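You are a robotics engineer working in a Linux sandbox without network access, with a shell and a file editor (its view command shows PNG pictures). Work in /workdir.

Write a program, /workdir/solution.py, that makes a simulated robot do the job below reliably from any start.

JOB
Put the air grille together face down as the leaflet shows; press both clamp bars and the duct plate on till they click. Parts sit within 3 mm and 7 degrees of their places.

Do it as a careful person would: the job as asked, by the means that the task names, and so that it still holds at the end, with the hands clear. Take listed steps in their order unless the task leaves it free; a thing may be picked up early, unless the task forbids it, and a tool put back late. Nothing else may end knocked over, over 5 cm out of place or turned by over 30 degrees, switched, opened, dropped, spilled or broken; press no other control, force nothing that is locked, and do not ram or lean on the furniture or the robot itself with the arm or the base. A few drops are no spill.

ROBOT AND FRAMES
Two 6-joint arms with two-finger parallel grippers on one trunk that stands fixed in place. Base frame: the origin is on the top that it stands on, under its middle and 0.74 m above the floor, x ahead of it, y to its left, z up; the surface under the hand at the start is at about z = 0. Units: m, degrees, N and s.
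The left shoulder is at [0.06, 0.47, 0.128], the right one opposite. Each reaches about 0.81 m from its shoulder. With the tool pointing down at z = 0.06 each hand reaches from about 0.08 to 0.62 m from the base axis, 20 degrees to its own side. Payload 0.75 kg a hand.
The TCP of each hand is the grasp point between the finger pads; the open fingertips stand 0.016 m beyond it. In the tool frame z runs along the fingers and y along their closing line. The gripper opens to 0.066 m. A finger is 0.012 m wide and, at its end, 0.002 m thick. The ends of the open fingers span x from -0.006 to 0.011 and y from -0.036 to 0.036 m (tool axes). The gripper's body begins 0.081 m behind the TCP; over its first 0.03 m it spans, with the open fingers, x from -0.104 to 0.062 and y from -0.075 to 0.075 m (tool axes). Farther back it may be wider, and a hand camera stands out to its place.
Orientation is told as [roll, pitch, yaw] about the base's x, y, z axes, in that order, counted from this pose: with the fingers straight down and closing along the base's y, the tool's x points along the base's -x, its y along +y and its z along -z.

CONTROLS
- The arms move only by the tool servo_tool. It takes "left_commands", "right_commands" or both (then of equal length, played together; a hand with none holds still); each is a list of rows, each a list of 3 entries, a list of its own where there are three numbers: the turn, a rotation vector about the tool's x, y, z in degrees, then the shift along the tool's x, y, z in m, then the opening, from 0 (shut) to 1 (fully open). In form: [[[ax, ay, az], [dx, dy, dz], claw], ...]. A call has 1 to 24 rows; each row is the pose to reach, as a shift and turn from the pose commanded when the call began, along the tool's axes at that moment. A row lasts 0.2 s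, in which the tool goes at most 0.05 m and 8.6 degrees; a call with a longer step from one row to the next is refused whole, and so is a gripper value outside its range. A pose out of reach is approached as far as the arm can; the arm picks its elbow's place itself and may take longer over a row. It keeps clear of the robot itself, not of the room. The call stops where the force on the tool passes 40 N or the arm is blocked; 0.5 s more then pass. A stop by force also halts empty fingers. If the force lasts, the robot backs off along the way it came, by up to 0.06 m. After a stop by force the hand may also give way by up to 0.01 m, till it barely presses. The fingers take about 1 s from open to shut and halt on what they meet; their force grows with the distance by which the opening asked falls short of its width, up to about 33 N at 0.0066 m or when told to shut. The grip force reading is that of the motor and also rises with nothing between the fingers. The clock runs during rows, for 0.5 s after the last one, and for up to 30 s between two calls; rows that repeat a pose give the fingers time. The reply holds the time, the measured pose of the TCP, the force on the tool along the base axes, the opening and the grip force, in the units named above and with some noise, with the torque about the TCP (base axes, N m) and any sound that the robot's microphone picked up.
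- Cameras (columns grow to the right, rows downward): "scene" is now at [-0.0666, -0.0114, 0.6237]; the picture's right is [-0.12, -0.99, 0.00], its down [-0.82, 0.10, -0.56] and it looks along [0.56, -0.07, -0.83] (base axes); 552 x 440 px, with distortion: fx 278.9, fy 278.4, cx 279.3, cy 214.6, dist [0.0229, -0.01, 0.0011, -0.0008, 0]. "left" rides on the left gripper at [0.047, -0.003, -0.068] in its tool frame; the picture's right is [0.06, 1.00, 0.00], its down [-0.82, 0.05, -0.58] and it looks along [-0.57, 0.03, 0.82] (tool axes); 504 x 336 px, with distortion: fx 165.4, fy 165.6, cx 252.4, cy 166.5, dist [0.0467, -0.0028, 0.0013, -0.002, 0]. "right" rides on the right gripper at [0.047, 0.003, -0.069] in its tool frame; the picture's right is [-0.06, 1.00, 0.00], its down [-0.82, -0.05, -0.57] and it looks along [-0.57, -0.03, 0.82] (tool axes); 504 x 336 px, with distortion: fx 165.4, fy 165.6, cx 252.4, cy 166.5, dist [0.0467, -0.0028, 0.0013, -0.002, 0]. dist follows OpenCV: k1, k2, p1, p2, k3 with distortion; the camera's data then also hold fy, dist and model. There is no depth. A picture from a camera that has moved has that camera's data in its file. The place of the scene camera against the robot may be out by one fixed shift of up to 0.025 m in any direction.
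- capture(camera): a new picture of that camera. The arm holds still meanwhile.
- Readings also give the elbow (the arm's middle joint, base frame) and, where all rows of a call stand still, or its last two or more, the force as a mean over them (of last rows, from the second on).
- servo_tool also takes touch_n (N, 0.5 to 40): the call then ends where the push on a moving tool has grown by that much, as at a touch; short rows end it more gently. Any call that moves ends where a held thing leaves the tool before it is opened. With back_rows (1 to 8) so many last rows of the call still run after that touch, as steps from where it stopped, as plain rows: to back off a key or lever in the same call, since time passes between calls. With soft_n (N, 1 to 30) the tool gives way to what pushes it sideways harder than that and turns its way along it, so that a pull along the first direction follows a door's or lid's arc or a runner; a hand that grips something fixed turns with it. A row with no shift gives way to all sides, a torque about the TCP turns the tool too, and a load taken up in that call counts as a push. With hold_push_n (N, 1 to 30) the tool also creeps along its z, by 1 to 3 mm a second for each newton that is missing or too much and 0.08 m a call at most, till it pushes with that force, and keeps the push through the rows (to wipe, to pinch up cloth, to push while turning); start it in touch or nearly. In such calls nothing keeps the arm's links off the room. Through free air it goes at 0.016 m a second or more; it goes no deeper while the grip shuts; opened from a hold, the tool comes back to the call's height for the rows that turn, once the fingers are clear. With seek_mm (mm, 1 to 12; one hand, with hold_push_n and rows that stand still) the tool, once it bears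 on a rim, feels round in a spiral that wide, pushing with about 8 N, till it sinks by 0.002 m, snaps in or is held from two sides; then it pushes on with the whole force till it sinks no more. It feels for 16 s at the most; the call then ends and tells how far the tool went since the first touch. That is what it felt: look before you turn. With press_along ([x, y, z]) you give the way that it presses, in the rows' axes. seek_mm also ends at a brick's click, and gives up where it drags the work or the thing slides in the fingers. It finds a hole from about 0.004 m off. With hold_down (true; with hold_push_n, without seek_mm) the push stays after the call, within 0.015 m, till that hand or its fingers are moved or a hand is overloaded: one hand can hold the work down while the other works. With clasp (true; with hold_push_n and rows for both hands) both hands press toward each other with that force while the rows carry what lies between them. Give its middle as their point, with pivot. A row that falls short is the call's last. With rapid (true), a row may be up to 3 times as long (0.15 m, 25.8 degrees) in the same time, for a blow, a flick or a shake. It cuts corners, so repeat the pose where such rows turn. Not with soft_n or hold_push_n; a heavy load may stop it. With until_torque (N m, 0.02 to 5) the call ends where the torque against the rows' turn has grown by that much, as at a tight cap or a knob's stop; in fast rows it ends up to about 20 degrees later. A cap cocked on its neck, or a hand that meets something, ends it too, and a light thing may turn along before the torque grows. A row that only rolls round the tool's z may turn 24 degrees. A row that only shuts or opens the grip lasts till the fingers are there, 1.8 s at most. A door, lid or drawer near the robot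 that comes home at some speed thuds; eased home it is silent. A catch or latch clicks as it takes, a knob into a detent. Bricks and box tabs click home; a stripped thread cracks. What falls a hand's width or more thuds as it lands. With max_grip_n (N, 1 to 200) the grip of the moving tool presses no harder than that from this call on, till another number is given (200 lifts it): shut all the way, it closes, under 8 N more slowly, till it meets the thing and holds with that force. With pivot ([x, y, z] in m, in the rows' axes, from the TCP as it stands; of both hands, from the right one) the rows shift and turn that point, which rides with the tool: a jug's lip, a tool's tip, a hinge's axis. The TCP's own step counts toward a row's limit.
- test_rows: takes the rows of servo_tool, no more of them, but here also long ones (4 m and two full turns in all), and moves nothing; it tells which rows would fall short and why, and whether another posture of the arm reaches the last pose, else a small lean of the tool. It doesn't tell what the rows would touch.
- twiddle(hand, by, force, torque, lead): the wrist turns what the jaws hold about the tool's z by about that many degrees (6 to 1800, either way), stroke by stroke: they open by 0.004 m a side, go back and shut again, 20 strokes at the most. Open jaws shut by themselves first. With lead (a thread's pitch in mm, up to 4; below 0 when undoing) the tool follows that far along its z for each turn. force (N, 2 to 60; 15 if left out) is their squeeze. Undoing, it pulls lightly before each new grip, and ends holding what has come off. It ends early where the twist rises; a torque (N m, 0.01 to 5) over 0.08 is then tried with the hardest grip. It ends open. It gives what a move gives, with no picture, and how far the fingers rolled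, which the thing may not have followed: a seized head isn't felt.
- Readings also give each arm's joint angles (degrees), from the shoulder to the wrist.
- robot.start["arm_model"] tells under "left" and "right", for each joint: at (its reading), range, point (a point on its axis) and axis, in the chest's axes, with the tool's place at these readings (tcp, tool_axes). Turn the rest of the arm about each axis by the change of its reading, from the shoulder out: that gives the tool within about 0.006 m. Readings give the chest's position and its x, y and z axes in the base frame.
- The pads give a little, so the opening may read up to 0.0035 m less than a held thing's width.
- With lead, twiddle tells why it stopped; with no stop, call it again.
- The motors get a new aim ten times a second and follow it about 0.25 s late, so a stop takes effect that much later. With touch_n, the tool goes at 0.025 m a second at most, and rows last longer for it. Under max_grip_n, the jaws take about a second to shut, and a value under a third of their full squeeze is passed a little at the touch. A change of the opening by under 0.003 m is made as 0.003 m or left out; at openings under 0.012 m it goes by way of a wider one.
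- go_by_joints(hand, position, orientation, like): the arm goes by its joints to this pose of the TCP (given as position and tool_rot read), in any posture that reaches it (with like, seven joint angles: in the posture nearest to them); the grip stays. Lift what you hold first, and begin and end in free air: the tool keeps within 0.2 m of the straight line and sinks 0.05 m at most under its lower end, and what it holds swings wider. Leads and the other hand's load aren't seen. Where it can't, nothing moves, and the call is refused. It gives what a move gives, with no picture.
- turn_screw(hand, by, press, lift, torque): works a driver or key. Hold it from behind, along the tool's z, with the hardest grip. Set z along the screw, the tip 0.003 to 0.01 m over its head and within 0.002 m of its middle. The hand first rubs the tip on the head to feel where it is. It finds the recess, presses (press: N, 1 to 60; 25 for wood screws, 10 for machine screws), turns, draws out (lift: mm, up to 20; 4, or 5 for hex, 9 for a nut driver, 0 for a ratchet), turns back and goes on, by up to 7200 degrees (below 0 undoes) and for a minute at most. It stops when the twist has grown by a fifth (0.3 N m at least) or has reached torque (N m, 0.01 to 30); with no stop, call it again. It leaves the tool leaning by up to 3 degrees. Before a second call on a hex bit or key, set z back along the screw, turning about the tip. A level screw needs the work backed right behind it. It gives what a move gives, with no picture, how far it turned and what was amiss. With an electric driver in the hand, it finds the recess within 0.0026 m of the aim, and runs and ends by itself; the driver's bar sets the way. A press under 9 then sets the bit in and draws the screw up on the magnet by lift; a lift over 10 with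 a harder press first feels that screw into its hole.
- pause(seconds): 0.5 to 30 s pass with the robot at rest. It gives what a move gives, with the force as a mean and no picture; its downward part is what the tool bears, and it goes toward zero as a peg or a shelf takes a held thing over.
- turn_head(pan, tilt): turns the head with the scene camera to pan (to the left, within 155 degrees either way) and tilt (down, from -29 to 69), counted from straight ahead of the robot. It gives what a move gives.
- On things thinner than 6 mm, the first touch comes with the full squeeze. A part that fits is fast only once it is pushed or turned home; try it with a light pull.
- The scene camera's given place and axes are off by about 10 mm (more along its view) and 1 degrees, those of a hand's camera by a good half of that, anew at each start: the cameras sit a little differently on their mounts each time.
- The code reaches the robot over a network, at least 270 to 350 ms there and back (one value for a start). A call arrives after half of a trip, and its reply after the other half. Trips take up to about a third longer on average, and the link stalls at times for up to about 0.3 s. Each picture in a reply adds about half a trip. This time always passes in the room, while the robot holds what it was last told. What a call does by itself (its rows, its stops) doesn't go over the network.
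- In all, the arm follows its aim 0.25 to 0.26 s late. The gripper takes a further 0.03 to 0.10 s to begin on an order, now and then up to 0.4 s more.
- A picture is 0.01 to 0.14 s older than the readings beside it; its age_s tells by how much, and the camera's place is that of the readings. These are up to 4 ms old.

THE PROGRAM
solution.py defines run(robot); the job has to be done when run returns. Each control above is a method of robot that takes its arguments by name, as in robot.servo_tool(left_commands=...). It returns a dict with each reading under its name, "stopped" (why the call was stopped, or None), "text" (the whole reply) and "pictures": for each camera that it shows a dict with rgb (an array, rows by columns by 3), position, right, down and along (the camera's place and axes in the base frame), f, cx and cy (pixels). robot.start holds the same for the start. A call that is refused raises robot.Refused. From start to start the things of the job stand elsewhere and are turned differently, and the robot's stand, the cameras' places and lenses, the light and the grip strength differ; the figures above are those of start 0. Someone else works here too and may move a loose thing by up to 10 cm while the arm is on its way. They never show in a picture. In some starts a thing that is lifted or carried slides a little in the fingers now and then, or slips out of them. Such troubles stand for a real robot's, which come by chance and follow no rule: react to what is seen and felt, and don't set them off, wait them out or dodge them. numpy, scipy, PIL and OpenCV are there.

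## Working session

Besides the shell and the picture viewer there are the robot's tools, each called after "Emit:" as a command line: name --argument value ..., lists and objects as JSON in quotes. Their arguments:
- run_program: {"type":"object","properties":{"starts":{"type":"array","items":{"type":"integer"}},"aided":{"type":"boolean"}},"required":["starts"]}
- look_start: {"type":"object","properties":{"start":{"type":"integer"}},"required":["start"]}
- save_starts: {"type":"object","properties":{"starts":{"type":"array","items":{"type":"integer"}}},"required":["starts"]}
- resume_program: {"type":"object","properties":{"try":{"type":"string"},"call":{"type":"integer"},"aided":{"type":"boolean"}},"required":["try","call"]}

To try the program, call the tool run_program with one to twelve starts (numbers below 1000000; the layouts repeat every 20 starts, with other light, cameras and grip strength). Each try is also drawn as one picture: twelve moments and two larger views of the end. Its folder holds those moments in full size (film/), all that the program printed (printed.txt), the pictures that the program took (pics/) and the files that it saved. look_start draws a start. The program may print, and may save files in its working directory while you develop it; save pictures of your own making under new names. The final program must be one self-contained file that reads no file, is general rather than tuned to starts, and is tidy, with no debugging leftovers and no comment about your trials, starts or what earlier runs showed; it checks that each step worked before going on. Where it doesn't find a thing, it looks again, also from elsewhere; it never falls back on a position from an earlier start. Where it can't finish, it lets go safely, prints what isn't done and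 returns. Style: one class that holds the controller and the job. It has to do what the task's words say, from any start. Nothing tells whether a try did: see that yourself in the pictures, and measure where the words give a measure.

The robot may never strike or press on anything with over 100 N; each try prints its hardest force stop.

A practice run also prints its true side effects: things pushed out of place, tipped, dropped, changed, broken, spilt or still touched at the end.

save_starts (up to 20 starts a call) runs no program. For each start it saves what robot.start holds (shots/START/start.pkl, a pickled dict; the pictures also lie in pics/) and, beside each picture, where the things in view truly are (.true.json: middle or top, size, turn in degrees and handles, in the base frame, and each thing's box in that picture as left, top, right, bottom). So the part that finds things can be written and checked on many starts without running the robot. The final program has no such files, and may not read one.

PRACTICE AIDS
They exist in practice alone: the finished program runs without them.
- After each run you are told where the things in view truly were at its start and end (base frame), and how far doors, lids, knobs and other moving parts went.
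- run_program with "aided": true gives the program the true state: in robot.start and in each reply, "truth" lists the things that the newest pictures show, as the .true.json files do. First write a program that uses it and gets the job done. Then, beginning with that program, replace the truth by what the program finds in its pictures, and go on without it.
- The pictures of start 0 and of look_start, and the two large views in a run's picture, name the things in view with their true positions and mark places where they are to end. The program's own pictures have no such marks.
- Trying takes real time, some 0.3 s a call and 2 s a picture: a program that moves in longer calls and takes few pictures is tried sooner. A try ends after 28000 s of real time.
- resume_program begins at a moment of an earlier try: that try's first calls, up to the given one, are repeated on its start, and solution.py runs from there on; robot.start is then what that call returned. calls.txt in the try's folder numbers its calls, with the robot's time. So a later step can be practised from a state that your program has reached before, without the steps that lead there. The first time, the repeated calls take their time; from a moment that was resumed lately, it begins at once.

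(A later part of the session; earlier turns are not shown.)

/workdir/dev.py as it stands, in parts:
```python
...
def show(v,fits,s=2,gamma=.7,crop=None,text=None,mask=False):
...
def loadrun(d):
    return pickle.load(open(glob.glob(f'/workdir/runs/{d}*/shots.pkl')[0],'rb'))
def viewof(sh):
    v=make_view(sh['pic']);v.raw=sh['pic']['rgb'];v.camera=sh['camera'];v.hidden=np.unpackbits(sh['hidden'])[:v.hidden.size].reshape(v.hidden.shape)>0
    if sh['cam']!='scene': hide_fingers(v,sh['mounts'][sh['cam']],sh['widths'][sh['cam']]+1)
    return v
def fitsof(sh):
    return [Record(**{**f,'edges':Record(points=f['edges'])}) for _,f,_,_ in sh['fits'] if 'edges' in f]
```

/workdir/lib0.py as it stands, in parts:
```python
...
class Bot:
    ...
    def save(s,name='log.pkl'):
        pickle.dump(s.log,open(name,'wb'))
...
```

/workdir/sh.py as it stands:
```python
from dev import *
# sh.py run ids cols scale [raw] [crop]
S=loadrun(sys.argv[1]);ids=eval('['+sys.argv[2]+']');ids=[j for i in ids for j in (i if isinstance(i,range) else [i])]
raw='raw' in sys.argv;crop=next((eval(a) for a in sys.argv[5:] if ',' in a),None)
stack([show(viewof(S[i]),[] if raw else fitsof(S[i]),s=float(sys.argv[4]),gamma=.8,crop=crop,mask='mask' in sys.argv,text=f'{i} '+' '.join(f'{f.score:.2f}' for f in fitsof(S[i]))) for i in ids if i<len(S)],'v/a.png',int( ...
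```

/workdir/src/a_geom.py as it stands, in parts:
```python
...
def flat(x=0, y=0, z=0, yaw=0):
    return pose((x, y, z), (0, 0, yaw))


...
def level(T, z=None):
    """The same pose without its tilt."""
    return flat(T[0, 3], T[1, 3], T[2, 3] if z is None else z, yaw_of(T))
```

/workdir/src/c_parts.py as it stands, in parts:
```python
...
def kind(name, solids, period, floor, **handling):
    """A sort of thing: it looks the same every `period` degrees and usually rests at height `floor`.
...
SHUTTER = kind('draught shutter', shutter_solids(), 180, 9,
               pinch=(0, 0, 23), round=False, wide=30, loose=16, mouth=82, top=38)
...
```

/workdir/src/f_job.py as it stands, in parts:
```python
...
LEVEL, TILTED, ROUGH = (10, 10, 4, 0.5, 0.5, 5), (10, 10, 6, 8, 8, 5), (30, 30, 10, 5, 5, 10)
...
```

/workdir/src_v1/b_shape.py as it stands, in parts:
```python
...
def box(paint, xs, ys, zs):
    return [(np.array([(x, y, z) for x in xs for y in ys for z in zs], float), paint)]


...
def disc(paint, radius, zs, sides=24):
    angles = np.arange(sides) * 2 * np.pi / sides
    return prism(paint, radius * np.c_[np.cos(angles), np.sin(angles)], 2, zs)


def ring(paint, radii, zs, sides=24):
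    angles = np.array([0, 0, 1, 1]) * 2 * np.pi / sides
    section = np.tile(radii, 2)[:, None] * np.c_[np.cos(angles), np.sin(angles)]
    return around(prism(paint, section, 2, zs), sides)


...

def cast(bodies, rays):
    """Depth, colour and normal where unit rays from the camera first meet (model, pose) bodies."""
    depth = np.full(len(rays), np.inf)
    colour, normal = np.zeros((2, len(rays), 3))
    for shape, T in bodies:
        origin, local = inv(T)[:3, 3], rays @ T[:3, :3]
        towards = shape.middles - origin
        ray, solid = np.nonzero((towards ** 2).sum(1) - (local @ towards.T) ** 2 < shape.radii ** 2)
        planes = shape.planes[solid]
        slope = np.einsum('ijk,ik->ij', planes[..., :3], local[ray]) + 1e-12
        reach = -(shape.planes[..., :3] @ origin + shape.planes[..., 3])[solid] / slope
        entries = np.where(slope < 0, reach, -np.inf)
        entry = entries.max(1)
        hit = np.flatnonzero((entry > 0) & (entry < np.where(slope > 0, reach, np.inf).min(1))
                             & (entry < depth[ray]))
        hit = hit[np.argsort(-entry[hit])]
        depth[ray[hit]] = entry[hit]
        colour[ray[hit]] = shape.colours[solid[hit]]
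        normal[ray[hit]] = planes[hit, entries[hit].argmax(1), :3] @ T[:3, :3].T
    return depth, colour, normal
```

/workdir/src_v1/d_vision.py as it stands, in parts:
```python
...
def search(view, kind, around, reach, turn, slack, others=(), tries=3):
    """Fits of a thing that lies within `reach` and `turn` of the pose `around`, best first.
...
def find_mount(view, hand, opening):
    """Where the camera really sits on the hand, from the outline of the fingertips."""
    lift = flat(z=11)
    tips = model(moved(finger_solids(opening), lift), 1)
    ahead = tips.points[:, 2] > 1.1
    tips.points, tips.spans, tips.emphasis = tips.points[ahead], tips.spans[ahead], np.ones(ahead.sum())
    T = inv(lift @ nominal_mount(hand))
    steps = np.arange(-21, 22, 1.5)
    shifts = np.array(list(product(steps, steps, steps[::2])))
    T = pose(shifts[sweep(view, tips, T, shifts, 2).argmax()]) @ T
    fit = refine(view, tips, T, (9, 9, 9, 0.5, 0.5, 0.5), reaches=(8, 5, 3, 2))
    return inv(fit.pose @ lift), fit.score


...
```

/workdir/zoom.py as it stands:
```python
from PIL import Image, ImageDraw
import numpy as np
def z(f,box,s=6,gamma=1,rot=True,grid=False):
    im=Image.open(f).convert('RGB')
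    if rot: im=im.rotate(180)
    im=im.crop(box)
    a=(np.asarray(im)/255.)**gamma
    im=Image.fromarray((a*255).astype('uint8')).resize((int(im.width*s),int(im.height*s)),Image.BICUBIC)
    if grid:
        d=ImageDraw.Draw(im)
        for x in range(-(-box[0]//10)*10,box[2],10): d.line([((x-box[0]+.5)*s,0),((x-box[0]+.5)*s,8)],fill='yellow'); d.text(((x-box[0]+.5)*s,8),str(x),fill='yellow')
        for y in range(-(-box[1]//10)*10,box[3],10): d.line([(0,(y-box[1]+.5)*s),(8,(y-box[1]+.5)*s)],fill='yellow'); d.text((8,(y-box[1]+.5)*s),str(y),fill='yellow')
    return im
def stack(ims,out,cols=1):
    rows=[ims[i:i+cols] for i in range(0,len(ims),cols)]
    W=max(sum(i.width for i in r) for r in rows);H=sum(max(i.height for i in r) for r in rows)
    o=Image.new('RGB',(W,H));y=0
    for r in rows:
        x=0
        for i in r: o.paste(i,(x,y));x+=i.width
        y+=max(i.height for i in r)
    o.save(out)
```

```bash
cd /workdir && for s in 3 7 9; do echo == $s; awk '/search draught shutter 400/{p=1} p' runs/015_start$s/dev.txt | cut -c1-170; done
```

```text
== 3
   search draught shutter 400 sc 0.54 seen 139 d [226.1 328.   -1.2  -2.3   2.  -89. ] [0.5, 0.45]
PLAN draught shutter [ 0.   0.  59.5] lean 0 at [576.1 328.    9.    0.    0.  -89. ]
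  look 113 left #409 t=791.1 real=524
   search draught shutter 20 sc 0.88 seen 443 d [  2.6  -6.2   0.7 -12.9   0.6   3.5] [0.7]
PLAN draught shutter [ 0.   0.  59.5] lean 10 at [569.9 325.3   9.7  -9.6  10.4 -85.2]
  look 114 left #411 t=794.6 real=525
   search draught shutter 6 sc 0.80 seen 451 d [-0.   0.5 -1.  -0.8 -0.2 -0.2] []
  grip 0 -> 3.8 #414 33.0
  look 115 left #417 t=808.7 real=531
   held sc 0.51 seen 315 d [-0.5  0.   0.9  0.2  1.   1.3] tot [-0.5  0.   0.9  0.2  1.   1.3] spr [0.3 0.4 0.7]
   search duct plate 12 sc 0.82 seen 255 d [ 5.   0.6 -0.2  0.   0.8  0.2] [0.63]
   MEASURE [-9.6 -0.8 37.8  0.7  0.6  1.1] truth [-4.  -0.8 36.5] yaw 0 tilt 1 F [-1.9, 3.4, -2.1]
  look 116 left #423 t=817.9 real=535
   held sc 0.56 seen 315 d [ 0.4  0.1 -0.1  0.1 -0.7 -0.2] tot [-0.1  0.2  0.8  0.4  0.4  1.1] spr [0.3 0.4 0.8]
   search duct plate 12 sc 0.78 seen 280 d [ 6.7  0.3 -0.   0.   0.2  0.1] []
   MEASURE [-6.8  1.6 24.4  0.4 -0.7 -0.2] truth [ 5.1  1.7 23.5] yaw -1 tilt 1 F [0.2, -0.6, -0.5]
  look 117 left #427 t=823.8 real=538
   held sc 0.58 seen 314 d [-0.  -0.   0.1 -0.   0.   0.1] tot [-0.2  0.1  0.9  0.3  0.4  1.2] spr [0.3 0.4 0.8]
   search duct plate 12 sc 0.61 seen 352 d [-0.3 -0.1 -0.  -0.1  0.  -0.1] [0.56]
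   MEASURE [-0.1  0.6 25.2  0.2  0.1  0.1] truth [12.   0.4 24.5] yaw -1 tilt 0 F [-1.7, 2.5, -2.3]
  look 118 left #429 t=826.7 real=541
   held sc 0.58 seen 315 d [ 0.2  0.1 -0.1  0.1 -0.4  0.2] tot [0.  0.2 0.8 0.5 0.  1.3] spr [0.3 0.4 0.8]
   search duct plate 12 sc 0.69 seen 304 d [ 6.7 -0.4  0.1  0.3 -0.1 -0. ] [0.58]
   MEASURE [-5.7 -0.1 23.6 -0.4 -0.6  0.2] truth [13.  -0.7 22.5] yaw -1 tilt 0 F [2.2, -3.9, 4.7]
  look 119 left #431 t=830.2 real=543
   held sc 0.57 seen 330 d [-0.1  0.6  0.1  1.   0.3  0. ] tot [-0.1  0.8  0.9  1.4  0.3  1.4] spr [0.3 0.4 0.7]
   search duct plate 12 sc 0.71 seen 281 d [ 2.1 -0.6  0.   0.4 -0.  -0. ] [0.56]
   MEASURE [-7.1 -0.5 23.6 -0.8 -0.6 -0.4] truth [12.9 -1.7 22.5] yaw -1 tilt 0 F [-6.6, 9.0, 16.0]
  grip 16 -> 15.9 #432 0.1
  look 120 left #435 t=836.7 real=547
   search duct plate 12 sc 0.52 seen 502 d [-8.9  0.9  0.2 -0.2 -0.1 -0.1] []
   search draught shutter 3 sc 0.34 seen 388 d [-4.5  1.4 -0.6  2.6  1.3  1.6] []
   CHECK draught shutter [-4.5  1.4 -0.6  2.6  1.3  1.6] truth [ 4.  -0.2 18.5] yaw 1 tilt 22
== 7
   search draught shutter 400 sc 0.59 seen 111 d [229.5 353.2  -3.3  -1.3   1.7 -62.5] [0.54, 0.53]
PLAN draught shutter [ 0.   0.  59.5] lean 0 at [579.5 353.2   9.    0.    0.  -62.6]
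  look 104 left #347 t=680.9 real=462
   search draught shutter 20 sc 0.84 seen 505 d [-11.5 -15.1   1.9 -10.6   6.6  12.5] [0.69]
PLAN draught shutter [ 0.   0.  59.5] lean 10 at [560.8 356.5  10.9  -5.8  11.5 -49.8]
  look 105 left #349 t=684.5 real=464
   search draught shutter 6 sc 0.78 seen 450 d [-0.1 -0.3 -1.  -0.7 -0.4 -0. ] []
  grip 0 -> 3.8 #352 33.3
  look 106 left #355 t=697.3 real=469
   held sc 0.59 seen 328 d [-0.3 -0.1 -0.6 -1.  -0.5  0.2] tot [-0.3 -0.1 -0.6 -1.  -0.5  0.2] spr [0.3 0.3 0.7]
   search duct plate 12 sc 0.75 seen 243 d [-8.4 -0.7 -1.6 -0.  -0.3  0.8] [0.7]
   MEASURE [-10.6  -3.4  37.9  -1.6  -0.1  -0.7] truth [-0.3 -4.1 36.5] yaw 0 tilt 1 F [-2.5, 2.6, -2.6]
  look 107 left #361 t=707.0 real=474
   held sc 0.63 seen 321 d [-0.2 -0.1  0.   0.1  0.5 -0.1] tot [-0.6 -0.2 -0.5 -0.8  0.   0.1] spr [0.3 0.3 0.7]
   search duct plate 12 sc 0.65 seen 281 d [-4.1 -0.3  0.3 -0.1 -0.2  0.1] [0.5]
   MEASURE [-5.3 -0.3 25.4  0.   0.5 -0.2] truth [ 9.4 -1.4 24.5] yaw 0 tilt 2 F [0.2, -0.3, -1.6]
  look 108 left #363 t=709.7 real=476
   held sc 0.63 seen 342 d [-0.1  0.  -0.   0.1  0.3  0. ] tot [-0.7 -0.1 -0.5 -0.7  0.3  0.1] spr [0.3 0.2 0.6]
   search duct plate 12 sc 0.69 seen 234 d [-6.7  0.1 -0.1 -0.  -0.  -0.1] [0.53]
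   MEASURE [-7.4 -0.7 25.8 -0.1  0.6  0.3] truth [13.5 -1.7 24.5] yaw 1 tilt 2 F [-1.6, 2.9, -1.9]
  look 109 left #365 t=712.6 real=478
   held sc 0.63 seen 345 d [-0.  -0.  -0.  -0.1  0.1  0. ] tot [-0.7 -0.2 -0.6 -0.9  0.4  0.2] spr [0.3 0.2 0.7]
   search duct plate 12 sc 0.70 seen 228 d [-9.   0.9  0.1  0.  -0.1 -0.1] [0.46]
   MEASURE [-9.6  0.4 25.9 -0.2  0.3 -0. ] truth [21.5 -1.3 24.5] yaw 0 tilt 2 F [1.0, -2.2, -0.5]
  look 110 left #370 t=720.2 real=482
   held sc 0.64 seen 342 d [ 0.2  0.   0.   0.1 -0.5 -0.1] tot [-0.5 -0.1 -0.6 -0.8 -0.1  0.1] spr [0.2 0.2 0.6]
   search duct plate 12 sc 0.59 seen 274 d [-7.2 -1.4  0.1  0.1  0.1  0.1] []
   MEASURE [-6.6 -1.5 25.6  0.1 -0.4 -0.2] truth [30.9 -2.7 24.5] yaw 0 tilt 2 F [1.5, -3.8, -0.4]
  look 111 left #372 t=723.4 real=485
   held sc 0.70 seen 327 d [-0.  -0.5  0.1 -0.6 -0.  -0.3] tot [-0.5 -0.6 -0.5 -1.5 -0.1 -0.2] spr [0.2 0.2 0.6]
   search duct plate 12 sc 0.61 seen 251 d [-7.5  0.2  0.2 -0.   0.  -0. ] [0.42]
   MEASURE [-7.8  1.7 24.  -0.6 -0.2 -0.2] truth [37.3  1.5 22.5] yaw 0 tilt 1 F [1.1, -2.1, 3.9]
  look 112 left #374 t=727.1 real=487
   held sc 0.35 seen 297 d [-4.2 -1.   5.1 -1.9  6.3 -0.8] tot [-4.7 -1.5  4.6 -3.3  6.2 -1. ] spr [0.4 0.4 0.9]
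   search duct plate 12 sc 0.65 seen 215 d [-11.9  -0.2  -0.1   0.    0.1  -0. ] [0.54]
   MEASURE [-12.9   1.7  23.1  -1.    4.7  -0.5] truth [43.4  1.6 18.5] yaw 1 tilt 17 F [-2.1, 4.6, 9.0]
  grip 16 -> 16.0 #375 0.0
  look 113 left #378 t=733.5 real=491
   search duct plate 12 sc 0.37 seen 453 d [-9.1  0.2  0.7 -0.1 -0.  -0.2] [0.33]
   search draught shutter 3 sc 0.17 seen 385 d [-9.5  2.5  7.9 -1.3  2.4 -3.5] []
   CHECK draught shutter [ 0.  0.  0. -0.  0.  0.] truth [59.3  3.4  5.5] yaw -6 tilt 44
== 9
   search draught shutter 400 sc 0.71 seen 176 d [ 83.1 345.7   4.1   0.9  -0.3 -87.8] [0.64, 0.63]
PLAN draught shutter [ 0.   0.  59.5] lean 0 at [433.1 345.7   9.    0.    0.  -87.8]
  look 100 left #337 t=650.4 real=449
   search draught shutter 20 sc 0.88 seen 460 d [ 3.9 12.8  4.5 -0.  -0.4 -3.1] [0.69]
PLAN draught shutter [ 0.   0.  59.5] lean 0 at [446.1 342.3  13.5  -0.3  -0.3 -91. ]
  look 101 left #339 t=653.2 real=450
   search draught shutter 6 sc 0.82 seen 447 d [-0.3  0.2 -0.7 -0.6 -0.3 -0. ] []
  grip 0 -> 3.9 #342 33.2
  look 102 left #345 t=665.5 real=455
   held sc 0.73 seen 330 d [-0.3 -0.  -0.2 -0.2 -0.3 -0.2] tot [-0.3 -0.  -0.2 -0.2 -0.3 -0.2] spr [0.2 0.3 0.5]
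   search duct plate 12 sc 0.80 seen 308 d [ 1.6 -8.2 -1.7 -0.2 -0.  -0.5] [0.77]
   MEASURE [-6.1 -1.8 39.1 -0.4 -0.   0. ] truth [ 3.  -1.9 38.5] yaw 1 tilt 1 F [3.3, -8.0, 1.1]
  look 103 left #351 t=674.8 real=460
   held sc 0.75 seen 322 d [ 0.  -0.1  0.1 -0.1 -0.1  0. ] tot [-0.3 -0.1 -0.2 -0.3 -0.4 -0.1] spr [0.2 0.3 0.6]
   search duct plate 12 sc 0.68 seen 373 d [ 0.3 -0.4 -0.3 -0.1 -0.3  0. ] []
   MEASURE [ 0.2  0.4 26.6 -0.3 -0.2 -0.1] truth [ 9.   0.2 25.5] yaw 0 tilt 1 F [2.1, -5.2, 1.5]
  look 104 left #353 t=677.5 real=462
   held sc 0.77 seen 313 d [-0.  -0.3  0.  -0.7  0.   0. ] tot [-0.3 -0.4 -0.1 -1.  -0.4 -0.1] spr [0.2 0.3 0.6]
   search duct plate 12 sc 0.74 seen 398 d [-0.4  9.2  0.1 -0.2  0.2  0.1] [0.67]
   MEASURE [ 9.5  0.6 24.  -0.6 -0.2 -0.1] truth [10.   1.2 22.5] yaw 0 tilt 1 F [-0.9, 3.2, 2.4]
  look 105 left #355 t=681.3 real=465
   held sc 0.79 seen 288 d [ 0.8 -0.6  0.1 -1.1 -1.3  0.1] tot [ 0.5 -1.  -0.  -2.  -1.7 -0. ] spr [0.2 0.3 0.7]
   search duct plate 12 sc 0.71 seen 454 d [ 0.8 -0.6  0.5 -0.1 -0.2  0. ] [0.68]
   MEASURE [ 8.9  0.5 22.8 -0.3 -4.5  0.2] truth [ 8.   1.1 21.5] yaw 1 tilt 4 F [-1.8, 2.0, 14.5]
  grip 16 -> 15.9 #356 0.0
  look 106 left #359 t=687.5 real=468
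   search duct plate 12 sc 0.69 seen 454 d [-1.   0.3  0.   0.2  0.2 -0.3] [0.49]
   search draught shutter 3 sc 0.62 seen 475 d [-0.5  0.5  4.8  3.7  4.2 -1.4] []
   CHECK draught shutter [-0.5  0.5  4.8  3.7  4.2 -1.4] truth [-4.  -0.1  2.5] yaw -6 tilt 34
```

```bash
cd /workdir && python sh.py 015_start9 "102,103,106" 3 1.2 && cp v/a.png v/b.png && python sh.py 015_start7 "106,107,113" 3 1.2 && python -c "
from PIL import Image
a,b=Image.open('v/b.png'),Image.open('v/a.png');c=Image.new('RGB',(a.width,a.height*2));c.paste(a,(0,0));c.paste(b,(0,a.height));c.save('v/a.png')"
```

```text
(no output)
```

View /workdir/v/a.png

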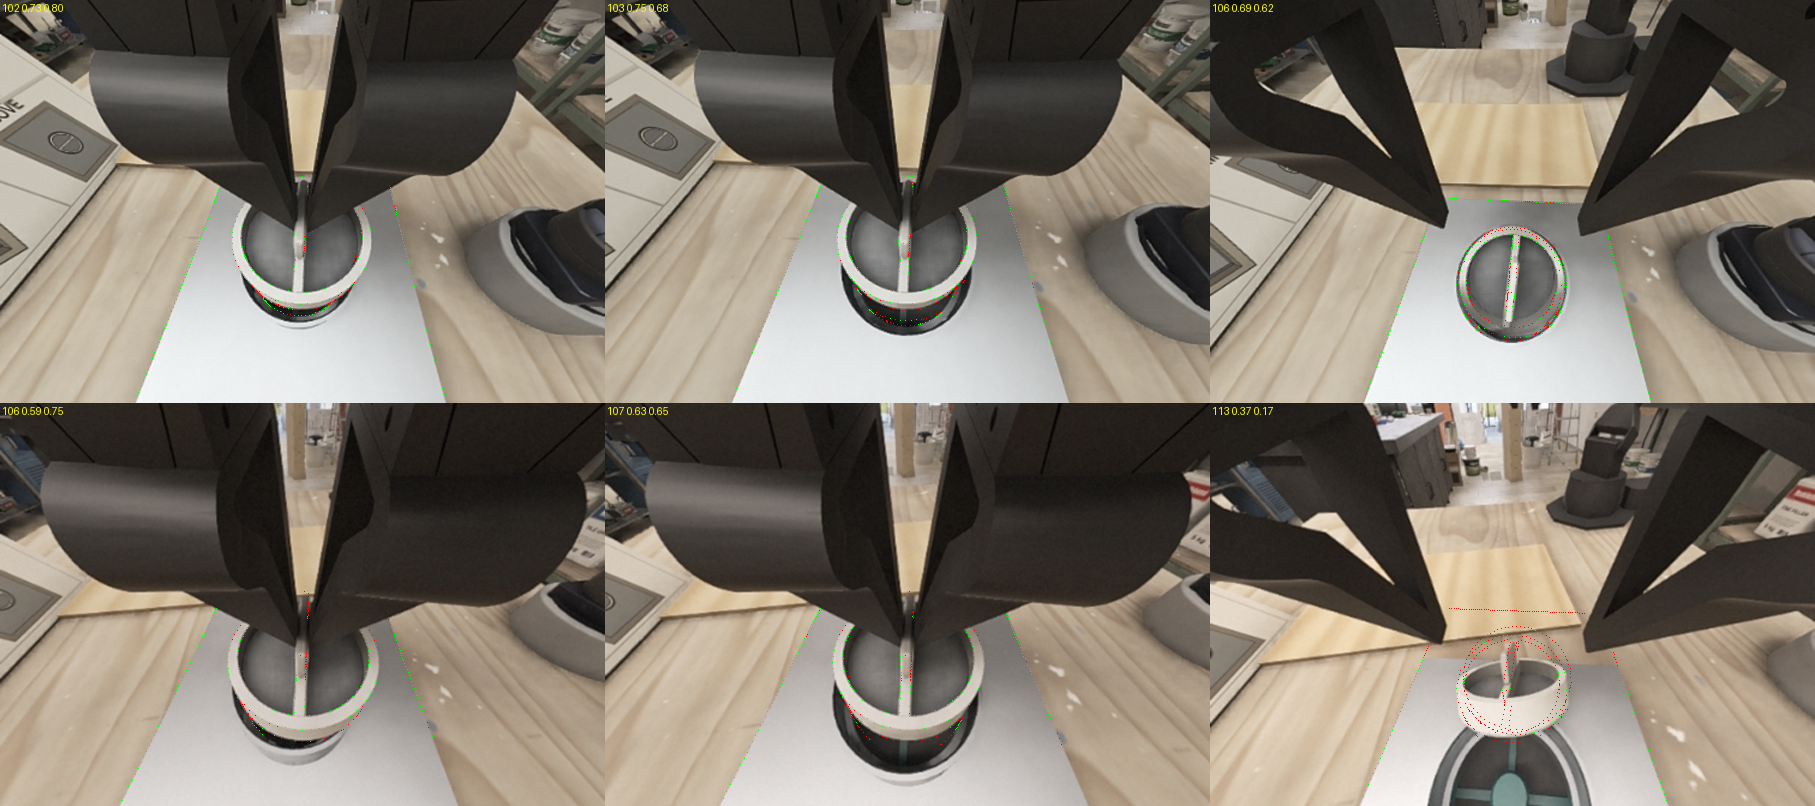

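```bash
cd /workdir && grep -n "duct plate" runs/015_start7/dev.txt | head -4; grep -B1 "duct plate 6 \|duct plate 12 " runs/015_start7/dev.txt | grep look | head -3;grep -B1 "duct plate 6 \|duct plate 12 " runs/015_start3/dev.txt | grep look | head -3; cat > t8.py <<'E'
from dev import *
ims=[]
for run,ids in (('015_start7',(89,103,107,110)),('015_start3',(98,112,115,116))):
    S=loadrun(run)
    for i in ids: ims.append(show(viewof(S[i]),[],s=2,gamma=.8,crop=(152,10,352,200),text=f'{i}'))
stack(ims,'v/a.png',4)
E
python t8.py
```

```text
341:   search duct plate 400 sc 0.64 seen 238 d [ 150.1 -204.9   -3.9    0.7   -1.4    0.6] [0.34]
344:PLAN duct plate [ 0.  0. 36.] lean 0 at [ 500.1 -204.9    9.     0.     0.     0.6]
346:   search duct plate 20 sc 0.75 seen 658 d [-2.8  4.9  2.8  0.3 -0.3  0.5] []
347:PLAN duct plate [ 0.  0. 36.] lean 0 at [ 497.3 -200.    11.8    0.3   -0.3    1.1]
  look 90 right #302 t=595.1 real=410
  look 103 right #343 t=665.7 real=455
  look 113 left #378 t=733.5 real=491
  look 97 right #353 t=689.0 real=461
  look 112 right #406 t=776.6 real=516
  look 120 left #435 t=836.7 real=547
```

View /workdir/v/a.png

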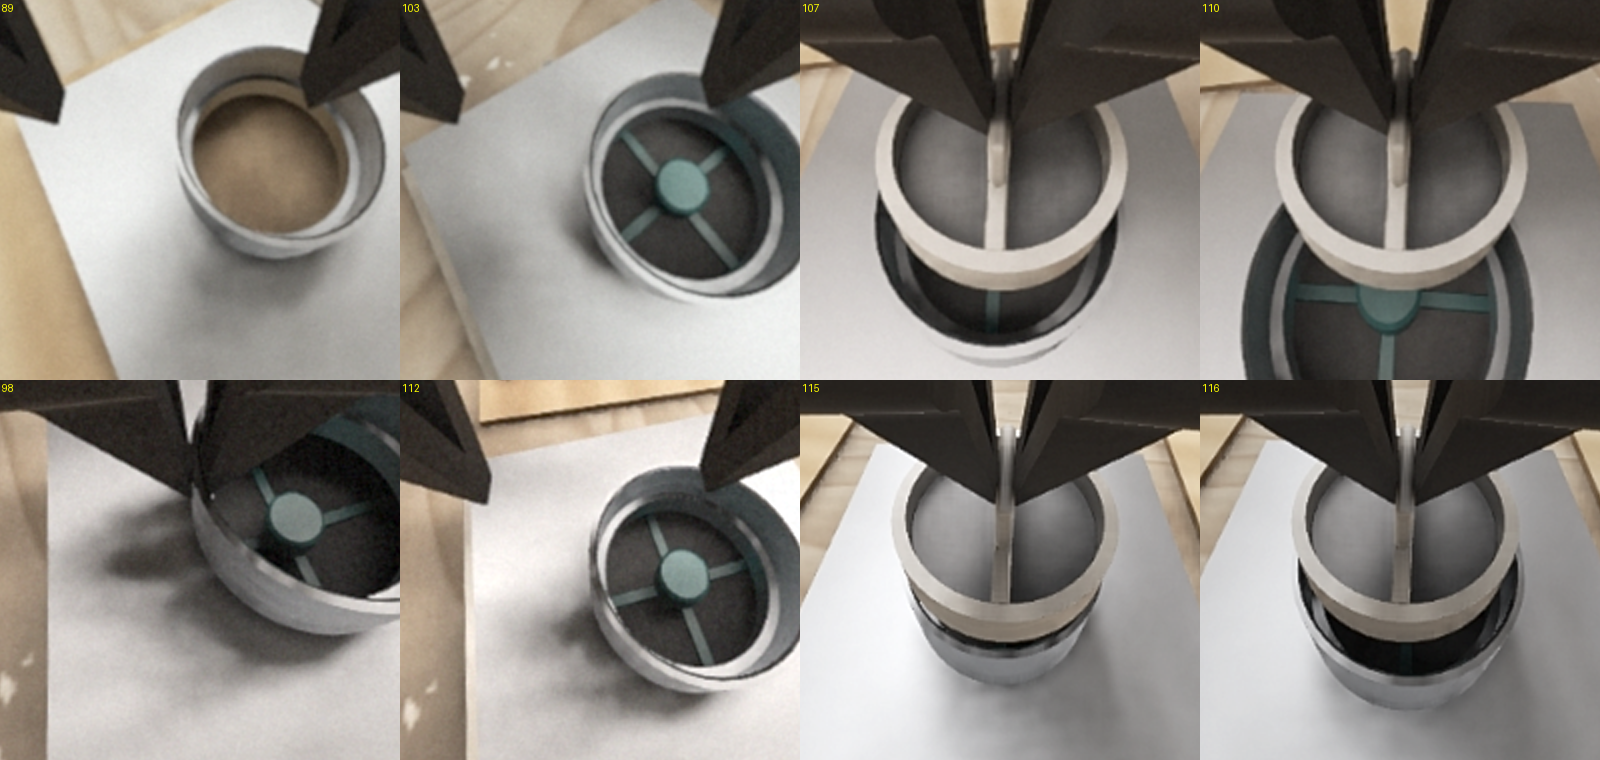

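```bash
cd /workdir && python - <<'E'
p='src/b_shape.py';s=open(p).read()
s=s.replace('''def cast(bodies, rays):''','''def only(shape, keep):
    """The model with just some of its edge points."""
    return Record(**{**vars(shape), **{key: vars(shape)[key][keep] for key in ('points', 'spans', 'emphasis')}})


def cast(bodies, rays):''')
open(p,'w').write(s)
p='src/d_vision.py';s=open(p).read()
s=s.replace('''    ahead = tips.points[:, 2] > 1.1
    tips.points, tips.spans, tips.emphasis = tips.points[ahead], tips.spans[ahead], np.ones(ahead.sum())
''','''    tips = only(tips, tips.points[:, 2] > 1.1)
    tips.emphasis[:] = 1
''')
open(p,'w').write(s)
E
cat > t8.py <<'E'
from dev import *
def mk(r,zt=11):
    K=kind('collar',box('steel',(-88.5,88.5),(-88.5,88.5),(0,zt))+ring('steel',(r,40),(zt,46),36)+ring('mesh',(r-.2,r),(zt,45.8),36)+disc('mesh',r-.1,(zt,23.5)),90,36)
    P=K.shape.points;R=norm(P[:,:2],axis=1)
    K.shape=only(K.shape,(R>80)|(P[:,2]>45.9)&(R<r+.1));return K
def truth(sh,n):
    t=[t for t in sh['truth'] if t['name']==n][0];return flat(*np.array(t['centre'][:2])*1000,t['centre'][2]*1000-t['size'][2]*500,t['yaw']),t['tilt']
for r in (37.6,38.6):
  K=mk(r);ims=[];print(r);E=[]
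  for run,ids in (('015_start7',range(106,111)),('015_start3',range(115,119)),('015_start9',range(102,105))):
    S=loadrun(run)
    for i in ids:
        sh=S[i];v=viewof(sh);held=sh['fits'][0][1]['pose'];W=v.camera@held
        P,_=truth(sh,'duct plate');Q,_=truth(sh,'draught shutter')
        guess=level(W)@inv(Q)@P
        f=search(v,K,flat(3,-4)@guess,12,3,LEVEL if 0 else (10,10,4,.5,.5,5),[(SHUTTER.shape,W)],2)[0]
        e=level(W)[:3,:3].T@((W[:3,3]-f.world[:3,3])-(level(W)@inv(Q))[:3,:3]@(Q[:3,3]-P[:3,3]))
        e[0]*=np.sign(W[:3,0]@v.camera[:3,2]);E.append(e)
        print(run,i,round(f.score,2),e,f.spread[:3]);ims.append(show(v,[f],s=1.5,gamma=.8,crop=(102,10,402,200)))
  print(np.mean(E,0),np.std(E,0))
stack(ims,'v/a.png',4)
E
python t8.py
```

```text
37.6
015_start7 106 0.82 [-1.13 -8.53  1.3 ] [0.1  0.22 0.15]
015_start7 107 0.74 [-3.48 -2.82  1.  ] [ 0.4  10.    0.16]
015_start7 108 0.75 [-0.53 -3.59  1.39] [ 0.4  10.    0.17]
015_start7 109 0.71 [ 2.27 -1.93  1.55] [ 0.41 10.    0.17]
015_start7 110 0.67 [ 8.46 -5.24  1.01] [0.41 3.6  0.2 ]
015_start3 115 0.81 [-6.03 -1.34  1.32] [0.1  0.22 0.16]
015_start3 116 0.84 [-2.78  3.03  0.98] [ 0.4  10.    0.15]
015_start3 117 0.83 [6.02 1.   0.7 ] [ 0.39 10.    0.15]
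015_start3 118 0.84 [-6.33 -1.12  1.21] [ 0.4  10.    0.17]
015_start9 102 0.86 [-0.25  0.52  0.5 ] [0.19 0.09 0.17]
015_start9 103 0.86 [-0.32  0.17  0.94] [0.17 0.07 0.14]
015_start9 104 0.85 [-0.45 -0.37  1.51] [0.17 0.07 0.13]
[-0.38 -1.68  1.12] [4.18 2.95 0.31]
38.6
015_start7 106 0.82 [-2.22 -8.39  1.33] [0.1  0.22 0.15]
015_start7 107 0.74 [-3.48 -2.82  1.  ] [ 0.4  10.    0.16]
015_start7 108 0.75 [-0.53 -3.59  1.39] [ 0.4  10.    0.17]
015_start7 109 0.71 [ 5.41 -1.92  1.58] [ 0.41 10.    0.17]
015_start7 110 0.67 [ 8.37 -5.26  1.08] [0.41 3.61 0.2 ]
015_start3 115 0.85 [-9.13 -1.81  1.37] [0.12 0.22 0.16]
015_start3 116 0.84 [-15.12   2.96   1.12] [ 0.4  10.    0.17]
015_start3 117 0.83 [6.02 1.   0.7 ] [ 0.39 10.    0.15]
015_start3 118 0.82 [-10.09  -1.13   1.26] [0.4  3.35 0.19]
015_start9 102 0.85 [-1.37  0.52  0.54] [0.19 0.09 0.17]
015_start9 103 0.83 [-1.53  0.13  1.02] [0.18 0.08 0.14]
015_start9 104 0.81 [-14.77  -0.24   1.59] [0.79 0.32 0.15]
[-3.2  -1.71  1.17] [7.45 2.92 0.31]
```

```bash
cd /workdir && for s in 0 1 10 17 18; do echo == $s; grep -v "^  File\|^    \S\|^     \|Traceback" runs/015_start$s/dev.txt | tail -n 24 | cut -c1-190; done
```

```text
== 0
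   search frame 10 sc 0.75 seen 502 d [ 0.  -0.  -0.6 -0.2  0.2 -0. ] []
   search filter cassette 15 sc 0.82 seen 478 d [ 1.7 -0.4 -1.3 -0.6 -0.5  0.1] []
   MEASURE [ 0.9 -0.9  1.5  0.1 -0.3  0.2] truth [ 0.9 -1.1  0. ] yaw 0 tilt 0 F [-0.2, -1.3, 0.0]
  grip 36 -> 35.7 #299 0.0
  look 86 right #302 t=580.9 real=412
   search frame 12 sc 0.80 seen 504 d [-0.3  0.2  0.1  0.4  0.1  0.2] [0.51]
   search filter cassette 3 sc 0.70 seen 950 d [ 1.  -0.9 -0.2 -0.   0.4 -0. ] []
   CHECK filter cassette [ 1.  -0.9 -0.2 -0.   0.4 -0. ] truth [ 0.9 -1.1  0. ] yaw 0 tilt 0
   search duct plate 400 sc 0.70 seen 251 d [ 149.  -225.8   -0.6    0.2   -0.6    0.6] []
  look 87 left #304 t=589.8 real=422
   search frame 20 sc 0.81 seen 410 d [-1.2  0.8 -4.1  0.2  0.2 -0.1] []
PLAN duct plate [ 0.  0. 36.] lean 0 at [ 499.  -225.8    9.     0.     0.     0.6]
  look 88 right #306 t=595.1 real=424
   search duct plate 20 sc 0.79 seen 636 d [-4.9  1.4  3.9  0.2 -0.6 -0.2] []
PLAN duct plate [ 0.  0. 36.] lean 0 at [ 494.  -224.4   12.9    0.2   -0.6    0.4]
  look 89 right #308 t=598.3 real=426
   search duct plate 6 sc 0.76 seen 634 d [-0.2  0.1 -0.2 -0.1 -0.2 -0. ] []
  grip 0 -> 2.3 #310 32.9
  #311 servo_tool !! stopped in row 5 (right hand): the held thing left the tool; the commanded pose is now the measured one ['stopped in row 5 (right hand): the held thing left the tool; th
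<run_path>.Trouble: stopped in row 5 (right hand): the held thing left the tool; the commanded pose is now the measured one

  look 90 left #312 t=604.7 real=429
  look 91 right #313 t=604.7 real=429
  look 92 scene #314 t=604.7 real=430
== 1
  look 78 left #305 t=572.5 real=385
   held sc 0.61 seen 179 d [ 0.3 -0.   0.6 -0.   0.1  0.2] tot [ 0.9  0.1  0.3  0.2  0.3 -0. ] spr [0.1 0.6 0.3]
   search frame 12 sc 0.57 seen 309 d [ 0.6  0.5  0.4 -0.1 -0.1  0.3] [0.53]
   MEASURE [ 1.6 -0.7 23.5  0.1  0.1 -0. ] truth [ 6.7  0.7 20. ] yaw 0 tilt 179 F [3.6, -4.3, 0.9]
  look 79 left #311 t=581.5 real=389
   held sc 0.65 seen 178 d [-0.3  0.2 -0.2 -0.  -0.8  0. ] tot [ 0.6  0.2  0.1  0.2 -0.5  0. ] spr [0.1 0.6 0.3]
   search frame 12 sc 0.48 seen 419 d [ 0.6  9.5 -0.6  0.1  1.1  0.3] [0.45]
   MEASURE [10.2 -1.2 24.9  1.4 -1.  -0.3] truth [ 5.7  1.8 20. ] yaw 0 tilt 179 F [4.5, -5.0, 0.4]
  look 80 left #317 t=590.4 real=394
   held sc 0.73 seen 179 d [ 1.4 -0.2  0.1 -0.2  0.6  0.1] tot [ 2.   0.1  0.2 -0.1  0.1  0.1] spr [0.1 0.5 0.3]
   search frame 12 sc 0.47 seen 376 d [-0.9 -3.8  0.   0.4 -0.2  0.3] []
   MEASURE [-0.9  0.  23.3 -0.3  0.1 -0.5] truth [-0.4  2.2 19. ] yaw -1 tilt 178 F [4.2, -5.8, -0.9]
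  look 81 left #321 t=596.0 real=398
   held sc 0.72 seen 177 d [-0.2  0.1  0.1  0.1 -0.1  0. ] tot [ 1.8  0.1  0.3 -0.   0.   0.2] spr [0.1 0.6 0.3]
   search frame 12 sc 0.44 seen 589 d [ 0.8 -4.7 -0.6  0.1  0.3  0.5] [0.43]
   MEASURE [-5.2 -0.7 24.5  0.3  0.  -0.5] truth [-0.4  2.2 19. ] yaw -1 tilt 179 F [-2.0, 1.6, -1.5]
  look 82 left #323 t=598.9 real=400
   held sc 0.67 seen 172 d [-0.9 -0.3  0.8 -0.2 -0.  -0.2] tot [ 0.8 -0.2  1.1 -0.2 -0.   0. ] spr [0.1 0.6 0.3]
   search frame 12 sc 0.34 seen 531 d [-0.5 -4.6  0.5 -0.1 -0.9 -0.9] []
<run_path>.Trouble: the frame is not where it was

  look 83 left #324 t=598.9 real=402
  look 84 right #325 t=598.9 real=402
  look 85 scene #326 t=598.9 real=403
== 10
  look 63 left #232 t=439.7 real=329
   held sc 0.81 seen 106 d [ 0.1 -0.   0.1 -0.  -0.1 -0. ] tot [ 0.3 -0.1  0.3  0.1 -0.3 -0.1] spr [0.2 0.5 0.3]
   search frame 12 sc 0.57 seen 907 d [ 1.  -0.2 -0.7  0.2 -1.7  0.1] [0.3]
   MEASURE [-0.6 -1.2 46.6 -0.7  1.7 -0.2] truth [-2.1 -1.  44. ] yaw 0 tilt 1 F [1.2, -2.8, 0.7]
  look 64 left #235 t=444.1 real=332
   held sc 0.82 seen 104 d [ 0.   0.   0.2  0.  -0.   0. ] tot [ 0.3 -0.1  0.5  0.1 -0.3 -0.1] spr [0.2 0.5 0.3]
   search frame 12 sc 0.46 seen 964 d [ 0.3 -0.4  0.5  0.1 -0.7  0.1] [0.29]
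   MEASURE [ 0.5  1.1 42.4 -0.1  0.5 -0.1] truth [-1.3  1.1 40. ] yaw 1 tilt 2 F [-1.1, 2.1, -1.1]
  look 65 left #239 t=450.0 real=336
   held sc 0.82 seen 102 d [-0.  0.  0. -0.  0. -0.] tot [ 0.3 -0.1  0.5  0.1 -0.2 -0.1] spr [0.2 0.5 0.3]
   search frame 12 sc 0.37 seen 978 d [ 0.3 -0.6  0.3  0.1 -0.2  0.4] []
   MEASURE [ 0.8  0.9 42.1  0.  -0.1 -0.5] truth [-1.2  0.1 40. ] yaw 1 tilt 3 F [0.5, 1.8, -1.2]
  look 66 left #241 t=452.8 real=338
   held sc 0.83 seen 102 d [ 0.1  0.   0.1 -0.  -0.2 -0. ] tot [ 0.4 -0.   0.6  0.1 -0.4 -0.1] spr [0.2 0.5 0.3]
   search frame 12 sc 0.39 seen 923 d [ 0.3  0.2  0.6  0.5 -0.6 -0.4] [0.34]
   MEASURE [ 1.  -0.2 34.2 -0.6  0.3  0.5] truth [-1.1 -0.9 33. ] yaw 1 tilt 3 F [1.1, -1.6, -0.5]
  look 67 left #248 t=464.3 real=344
   held sc 0.87 seen 98 d [-0.9  0.1 -0.1 -0.   2.  -0.3] tot [-0.5  0.1  0.5  0.1  1.6 -0.4] spr [0.3 0.7 0.5]
   search frame 12 sc 0.31 seen 447 d [-0.5  0.5  1.8 -1.   1.  -1.5] [0.17]
<run_path>.Trouble: the frame is not where it was

  look 68 left #249 t=464.3 real=345
  look 69 right #250 t=464.3 real=346
  look 70 scene #251 t=464.3 real=346
== 17
   held sc 0.75 seen 199 d [ 0.1 -0.1  0.9 -0.   1.8 -0. ] tot [-0.6  0.1  0.9  0.1  0.9  0.3] spr [0.2 0.5 0.2]
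   search frame 12 sc 0.51 seen 722 d [-0.3 -0.1  0.1  0.1 -0.  -0.1] [0.32]
   MEASURE [ 1.  -0.7 24.9 -0.2  1.8  0.2] truth [ 0.1 -0.6 25. ] yaw 0 tilt 1 F [0.9, -0.4, -0.6]
  look 73 left #255 t=502.7 real=356
   held sc 0.71 seen 206 d [ 0.2  0.1 -0.4  0.  -0.6  0.1] tot [-0.4  0.2  0.5  0.1  0.3  0.3] spr [0.2 0.5 0.3]
   search frame 12 sc 0.57 seen 724 d [-0.1  0.1 -0.3 -0.2 -0.1  0.1] [0.35]
   MEASURE [-0.1  0.3 23.1  0.3 -0.7 -0. ] truth [-0.8  0.5 23. ] yaw -1 tilt 1 F [-0.8, 0.6, -2.5]
  look 74 left #257 t=505.5 real=358
   held sc 0.74 seen 204 d [ 0.2 -0.1 -0.5 -0.1 -0.3 -0.2] tot [-0.2  0.1  0.   0.   0.   0.2] spr [0.2 0.6 0.3]
   search frame 12 sc 0.46 seen 777 d [ 2.7  0.  -1.4 -0.1  2.5  0.1] [0.42]
   MEASURE [-0.6  5.7 19.1 -2.  -0.1 -0.2] truth [-1.6  1.7 16. ] yaw -1 tilt 0 F [-0.1, 1.4, -1.0]
  look 75 left #259 t=508.7 real=362
   held sc 0.77 seen 203 d [ 0.4  0.   0.   0.  -0.3 -0.1] tot [ 0.2  0.1  0.   0.1 -0.3  0. ] spr [0.2 0.6 0.3]
   search frame 12 sc 0.49 seen 755 d [ 3.1  0.6 -0.3 -0.1  0.6  0.3] []
   MEASURE [ 0.6  4.7  5.6 -0.5 -0.4 -0.2] truth [ 0.1 -0.6  1. ] yaw 0 tilt 2 F [-1.0, 2.7, 3.4]
  grip 20 -> 19.8 #260 0.1
  grip 0 -> 10.8 #266 33.1
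  pressed [ 2.7 -2.9 -0.1] [-0.8, 2.8, 3.8]
  grip 20 -> 19.8 #275 0.0
<run_path>.Trouble: the clamp bar did not click

  look 76 left #278 t=553.7 real=389
  look 77 right #279 t=553.7 real=389
  look 78 scene #280 t=553.7 real=390
== 18
PLAN clamp bar [-50.   0.  24.] lean 20 at [461.6 215.8   8.    0.    0.   89.8]
  look 63 left #219 t=425.3 real=310
   search clamp bar 6 sc 0.79 seen 267 d [ 9.2  1.4  5.1 -0.3 -0.3 -0. ] [0.57]
  grip 0 -> 10.8 #223 33.3
  look 64 left #226 t=440.8 real=316
   held sc 0.55 seen 162 d [-0.3  0.4 -0.5 -0.1  0.6  0.4] tot [-0.3  0.4 -0.5 -0.1  0.6  0.4] spr [0.3 0.6 0.2]
   search frame 12 sc 0.48 seen 566 d [ 0.4 -0.3  0.3 -0.2  0.3  0.1] [0.47]
   MEASURE [ 1.3  2.6 42.7  0.4  0.7  0.2] truth [-4.3  1.9 40. ] yaw 1 tilt 1 F [1.9, -6.3, 2.2]
  look 65 left #232 t=450.2 real=321
   held sc 0.58 seen 162 d [ 0.4 -0.5  0.5  0.1  0.4  0.4] tot [ 0.1 -0.   0.   0.1  1.1  0.8] spr [0.2 0.5 0.2]
   search frame 12 sc 0.36 seen 597 d [-1.6 -0.5 -1.2  0.1 -1.4  1. ] [0.24]
   MEASURE [ 3.2 -4.1 23.7  1.2  0.2 -0.8] truth [-3.7 -2.  19. ] yaw 0 tilt 1 F [-2.0, 6.7, -2.4]
  look 66 left #234 t=453.0 real=323
   held sc 0.48 seen 164 d [-0.1  0.3  0.3  0.1  0.5 -0.2] tot [0.  0.3 0.3 0.1 1.6 0.6] spr [0.3 0.6 0.3]
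   search frame 12 sc 0.45 seen 532 d [-0.1 -0.8 -0.7  0.1 -1.  -0.7] [0.25]
   MEASURE [ 0.6 -0.6 24.7  1.1  0.5  0.6] truth [-7.4  2.5 19. ] yaw 1 tilt 2 F [2.9, -11.4, 2.0]
  look 67 left #236 t=455.8 real=325
   held sc 0.47 seen 167 d [ 1.2  0.  -0.3 -0.1 -0.5  0.3] tot [ 1.2  0.3 -0.1  0.1  1.   0.9] spr [0.2 0.6 0.2]
   search frame 12 sc 0.34 seen 601 d [-1.1  0.4 -1.3 -0.3 -0.3 -0.7] [0.27]
<run_path>.Trouble: the frame is not where it was

  look 68 left #237 t=455.8 real=327
  look 69 right #238 t=455.8 real=327
  look 70 scene #239 t=455.8 real=328
```

```bash
cd /workdir && cat > t9.py <<'E'
from dev import *
ims=[]
for run,ids in (('015_start1',(79,)),('015_start10',(63,65)),('015_start17',(74,)),('015_start18',(64,65))):
    S=loadrun(run)
    for i in ids: ims.append(show(viewof(S[i]),fitsof(S[i]),s=2.1,gamma=.8,crop=(92,0,412,230),text=f'{run} {i}'))
stack(ims,'v/a.png',3)
E
python t9.py
```

```text
(no output)
```

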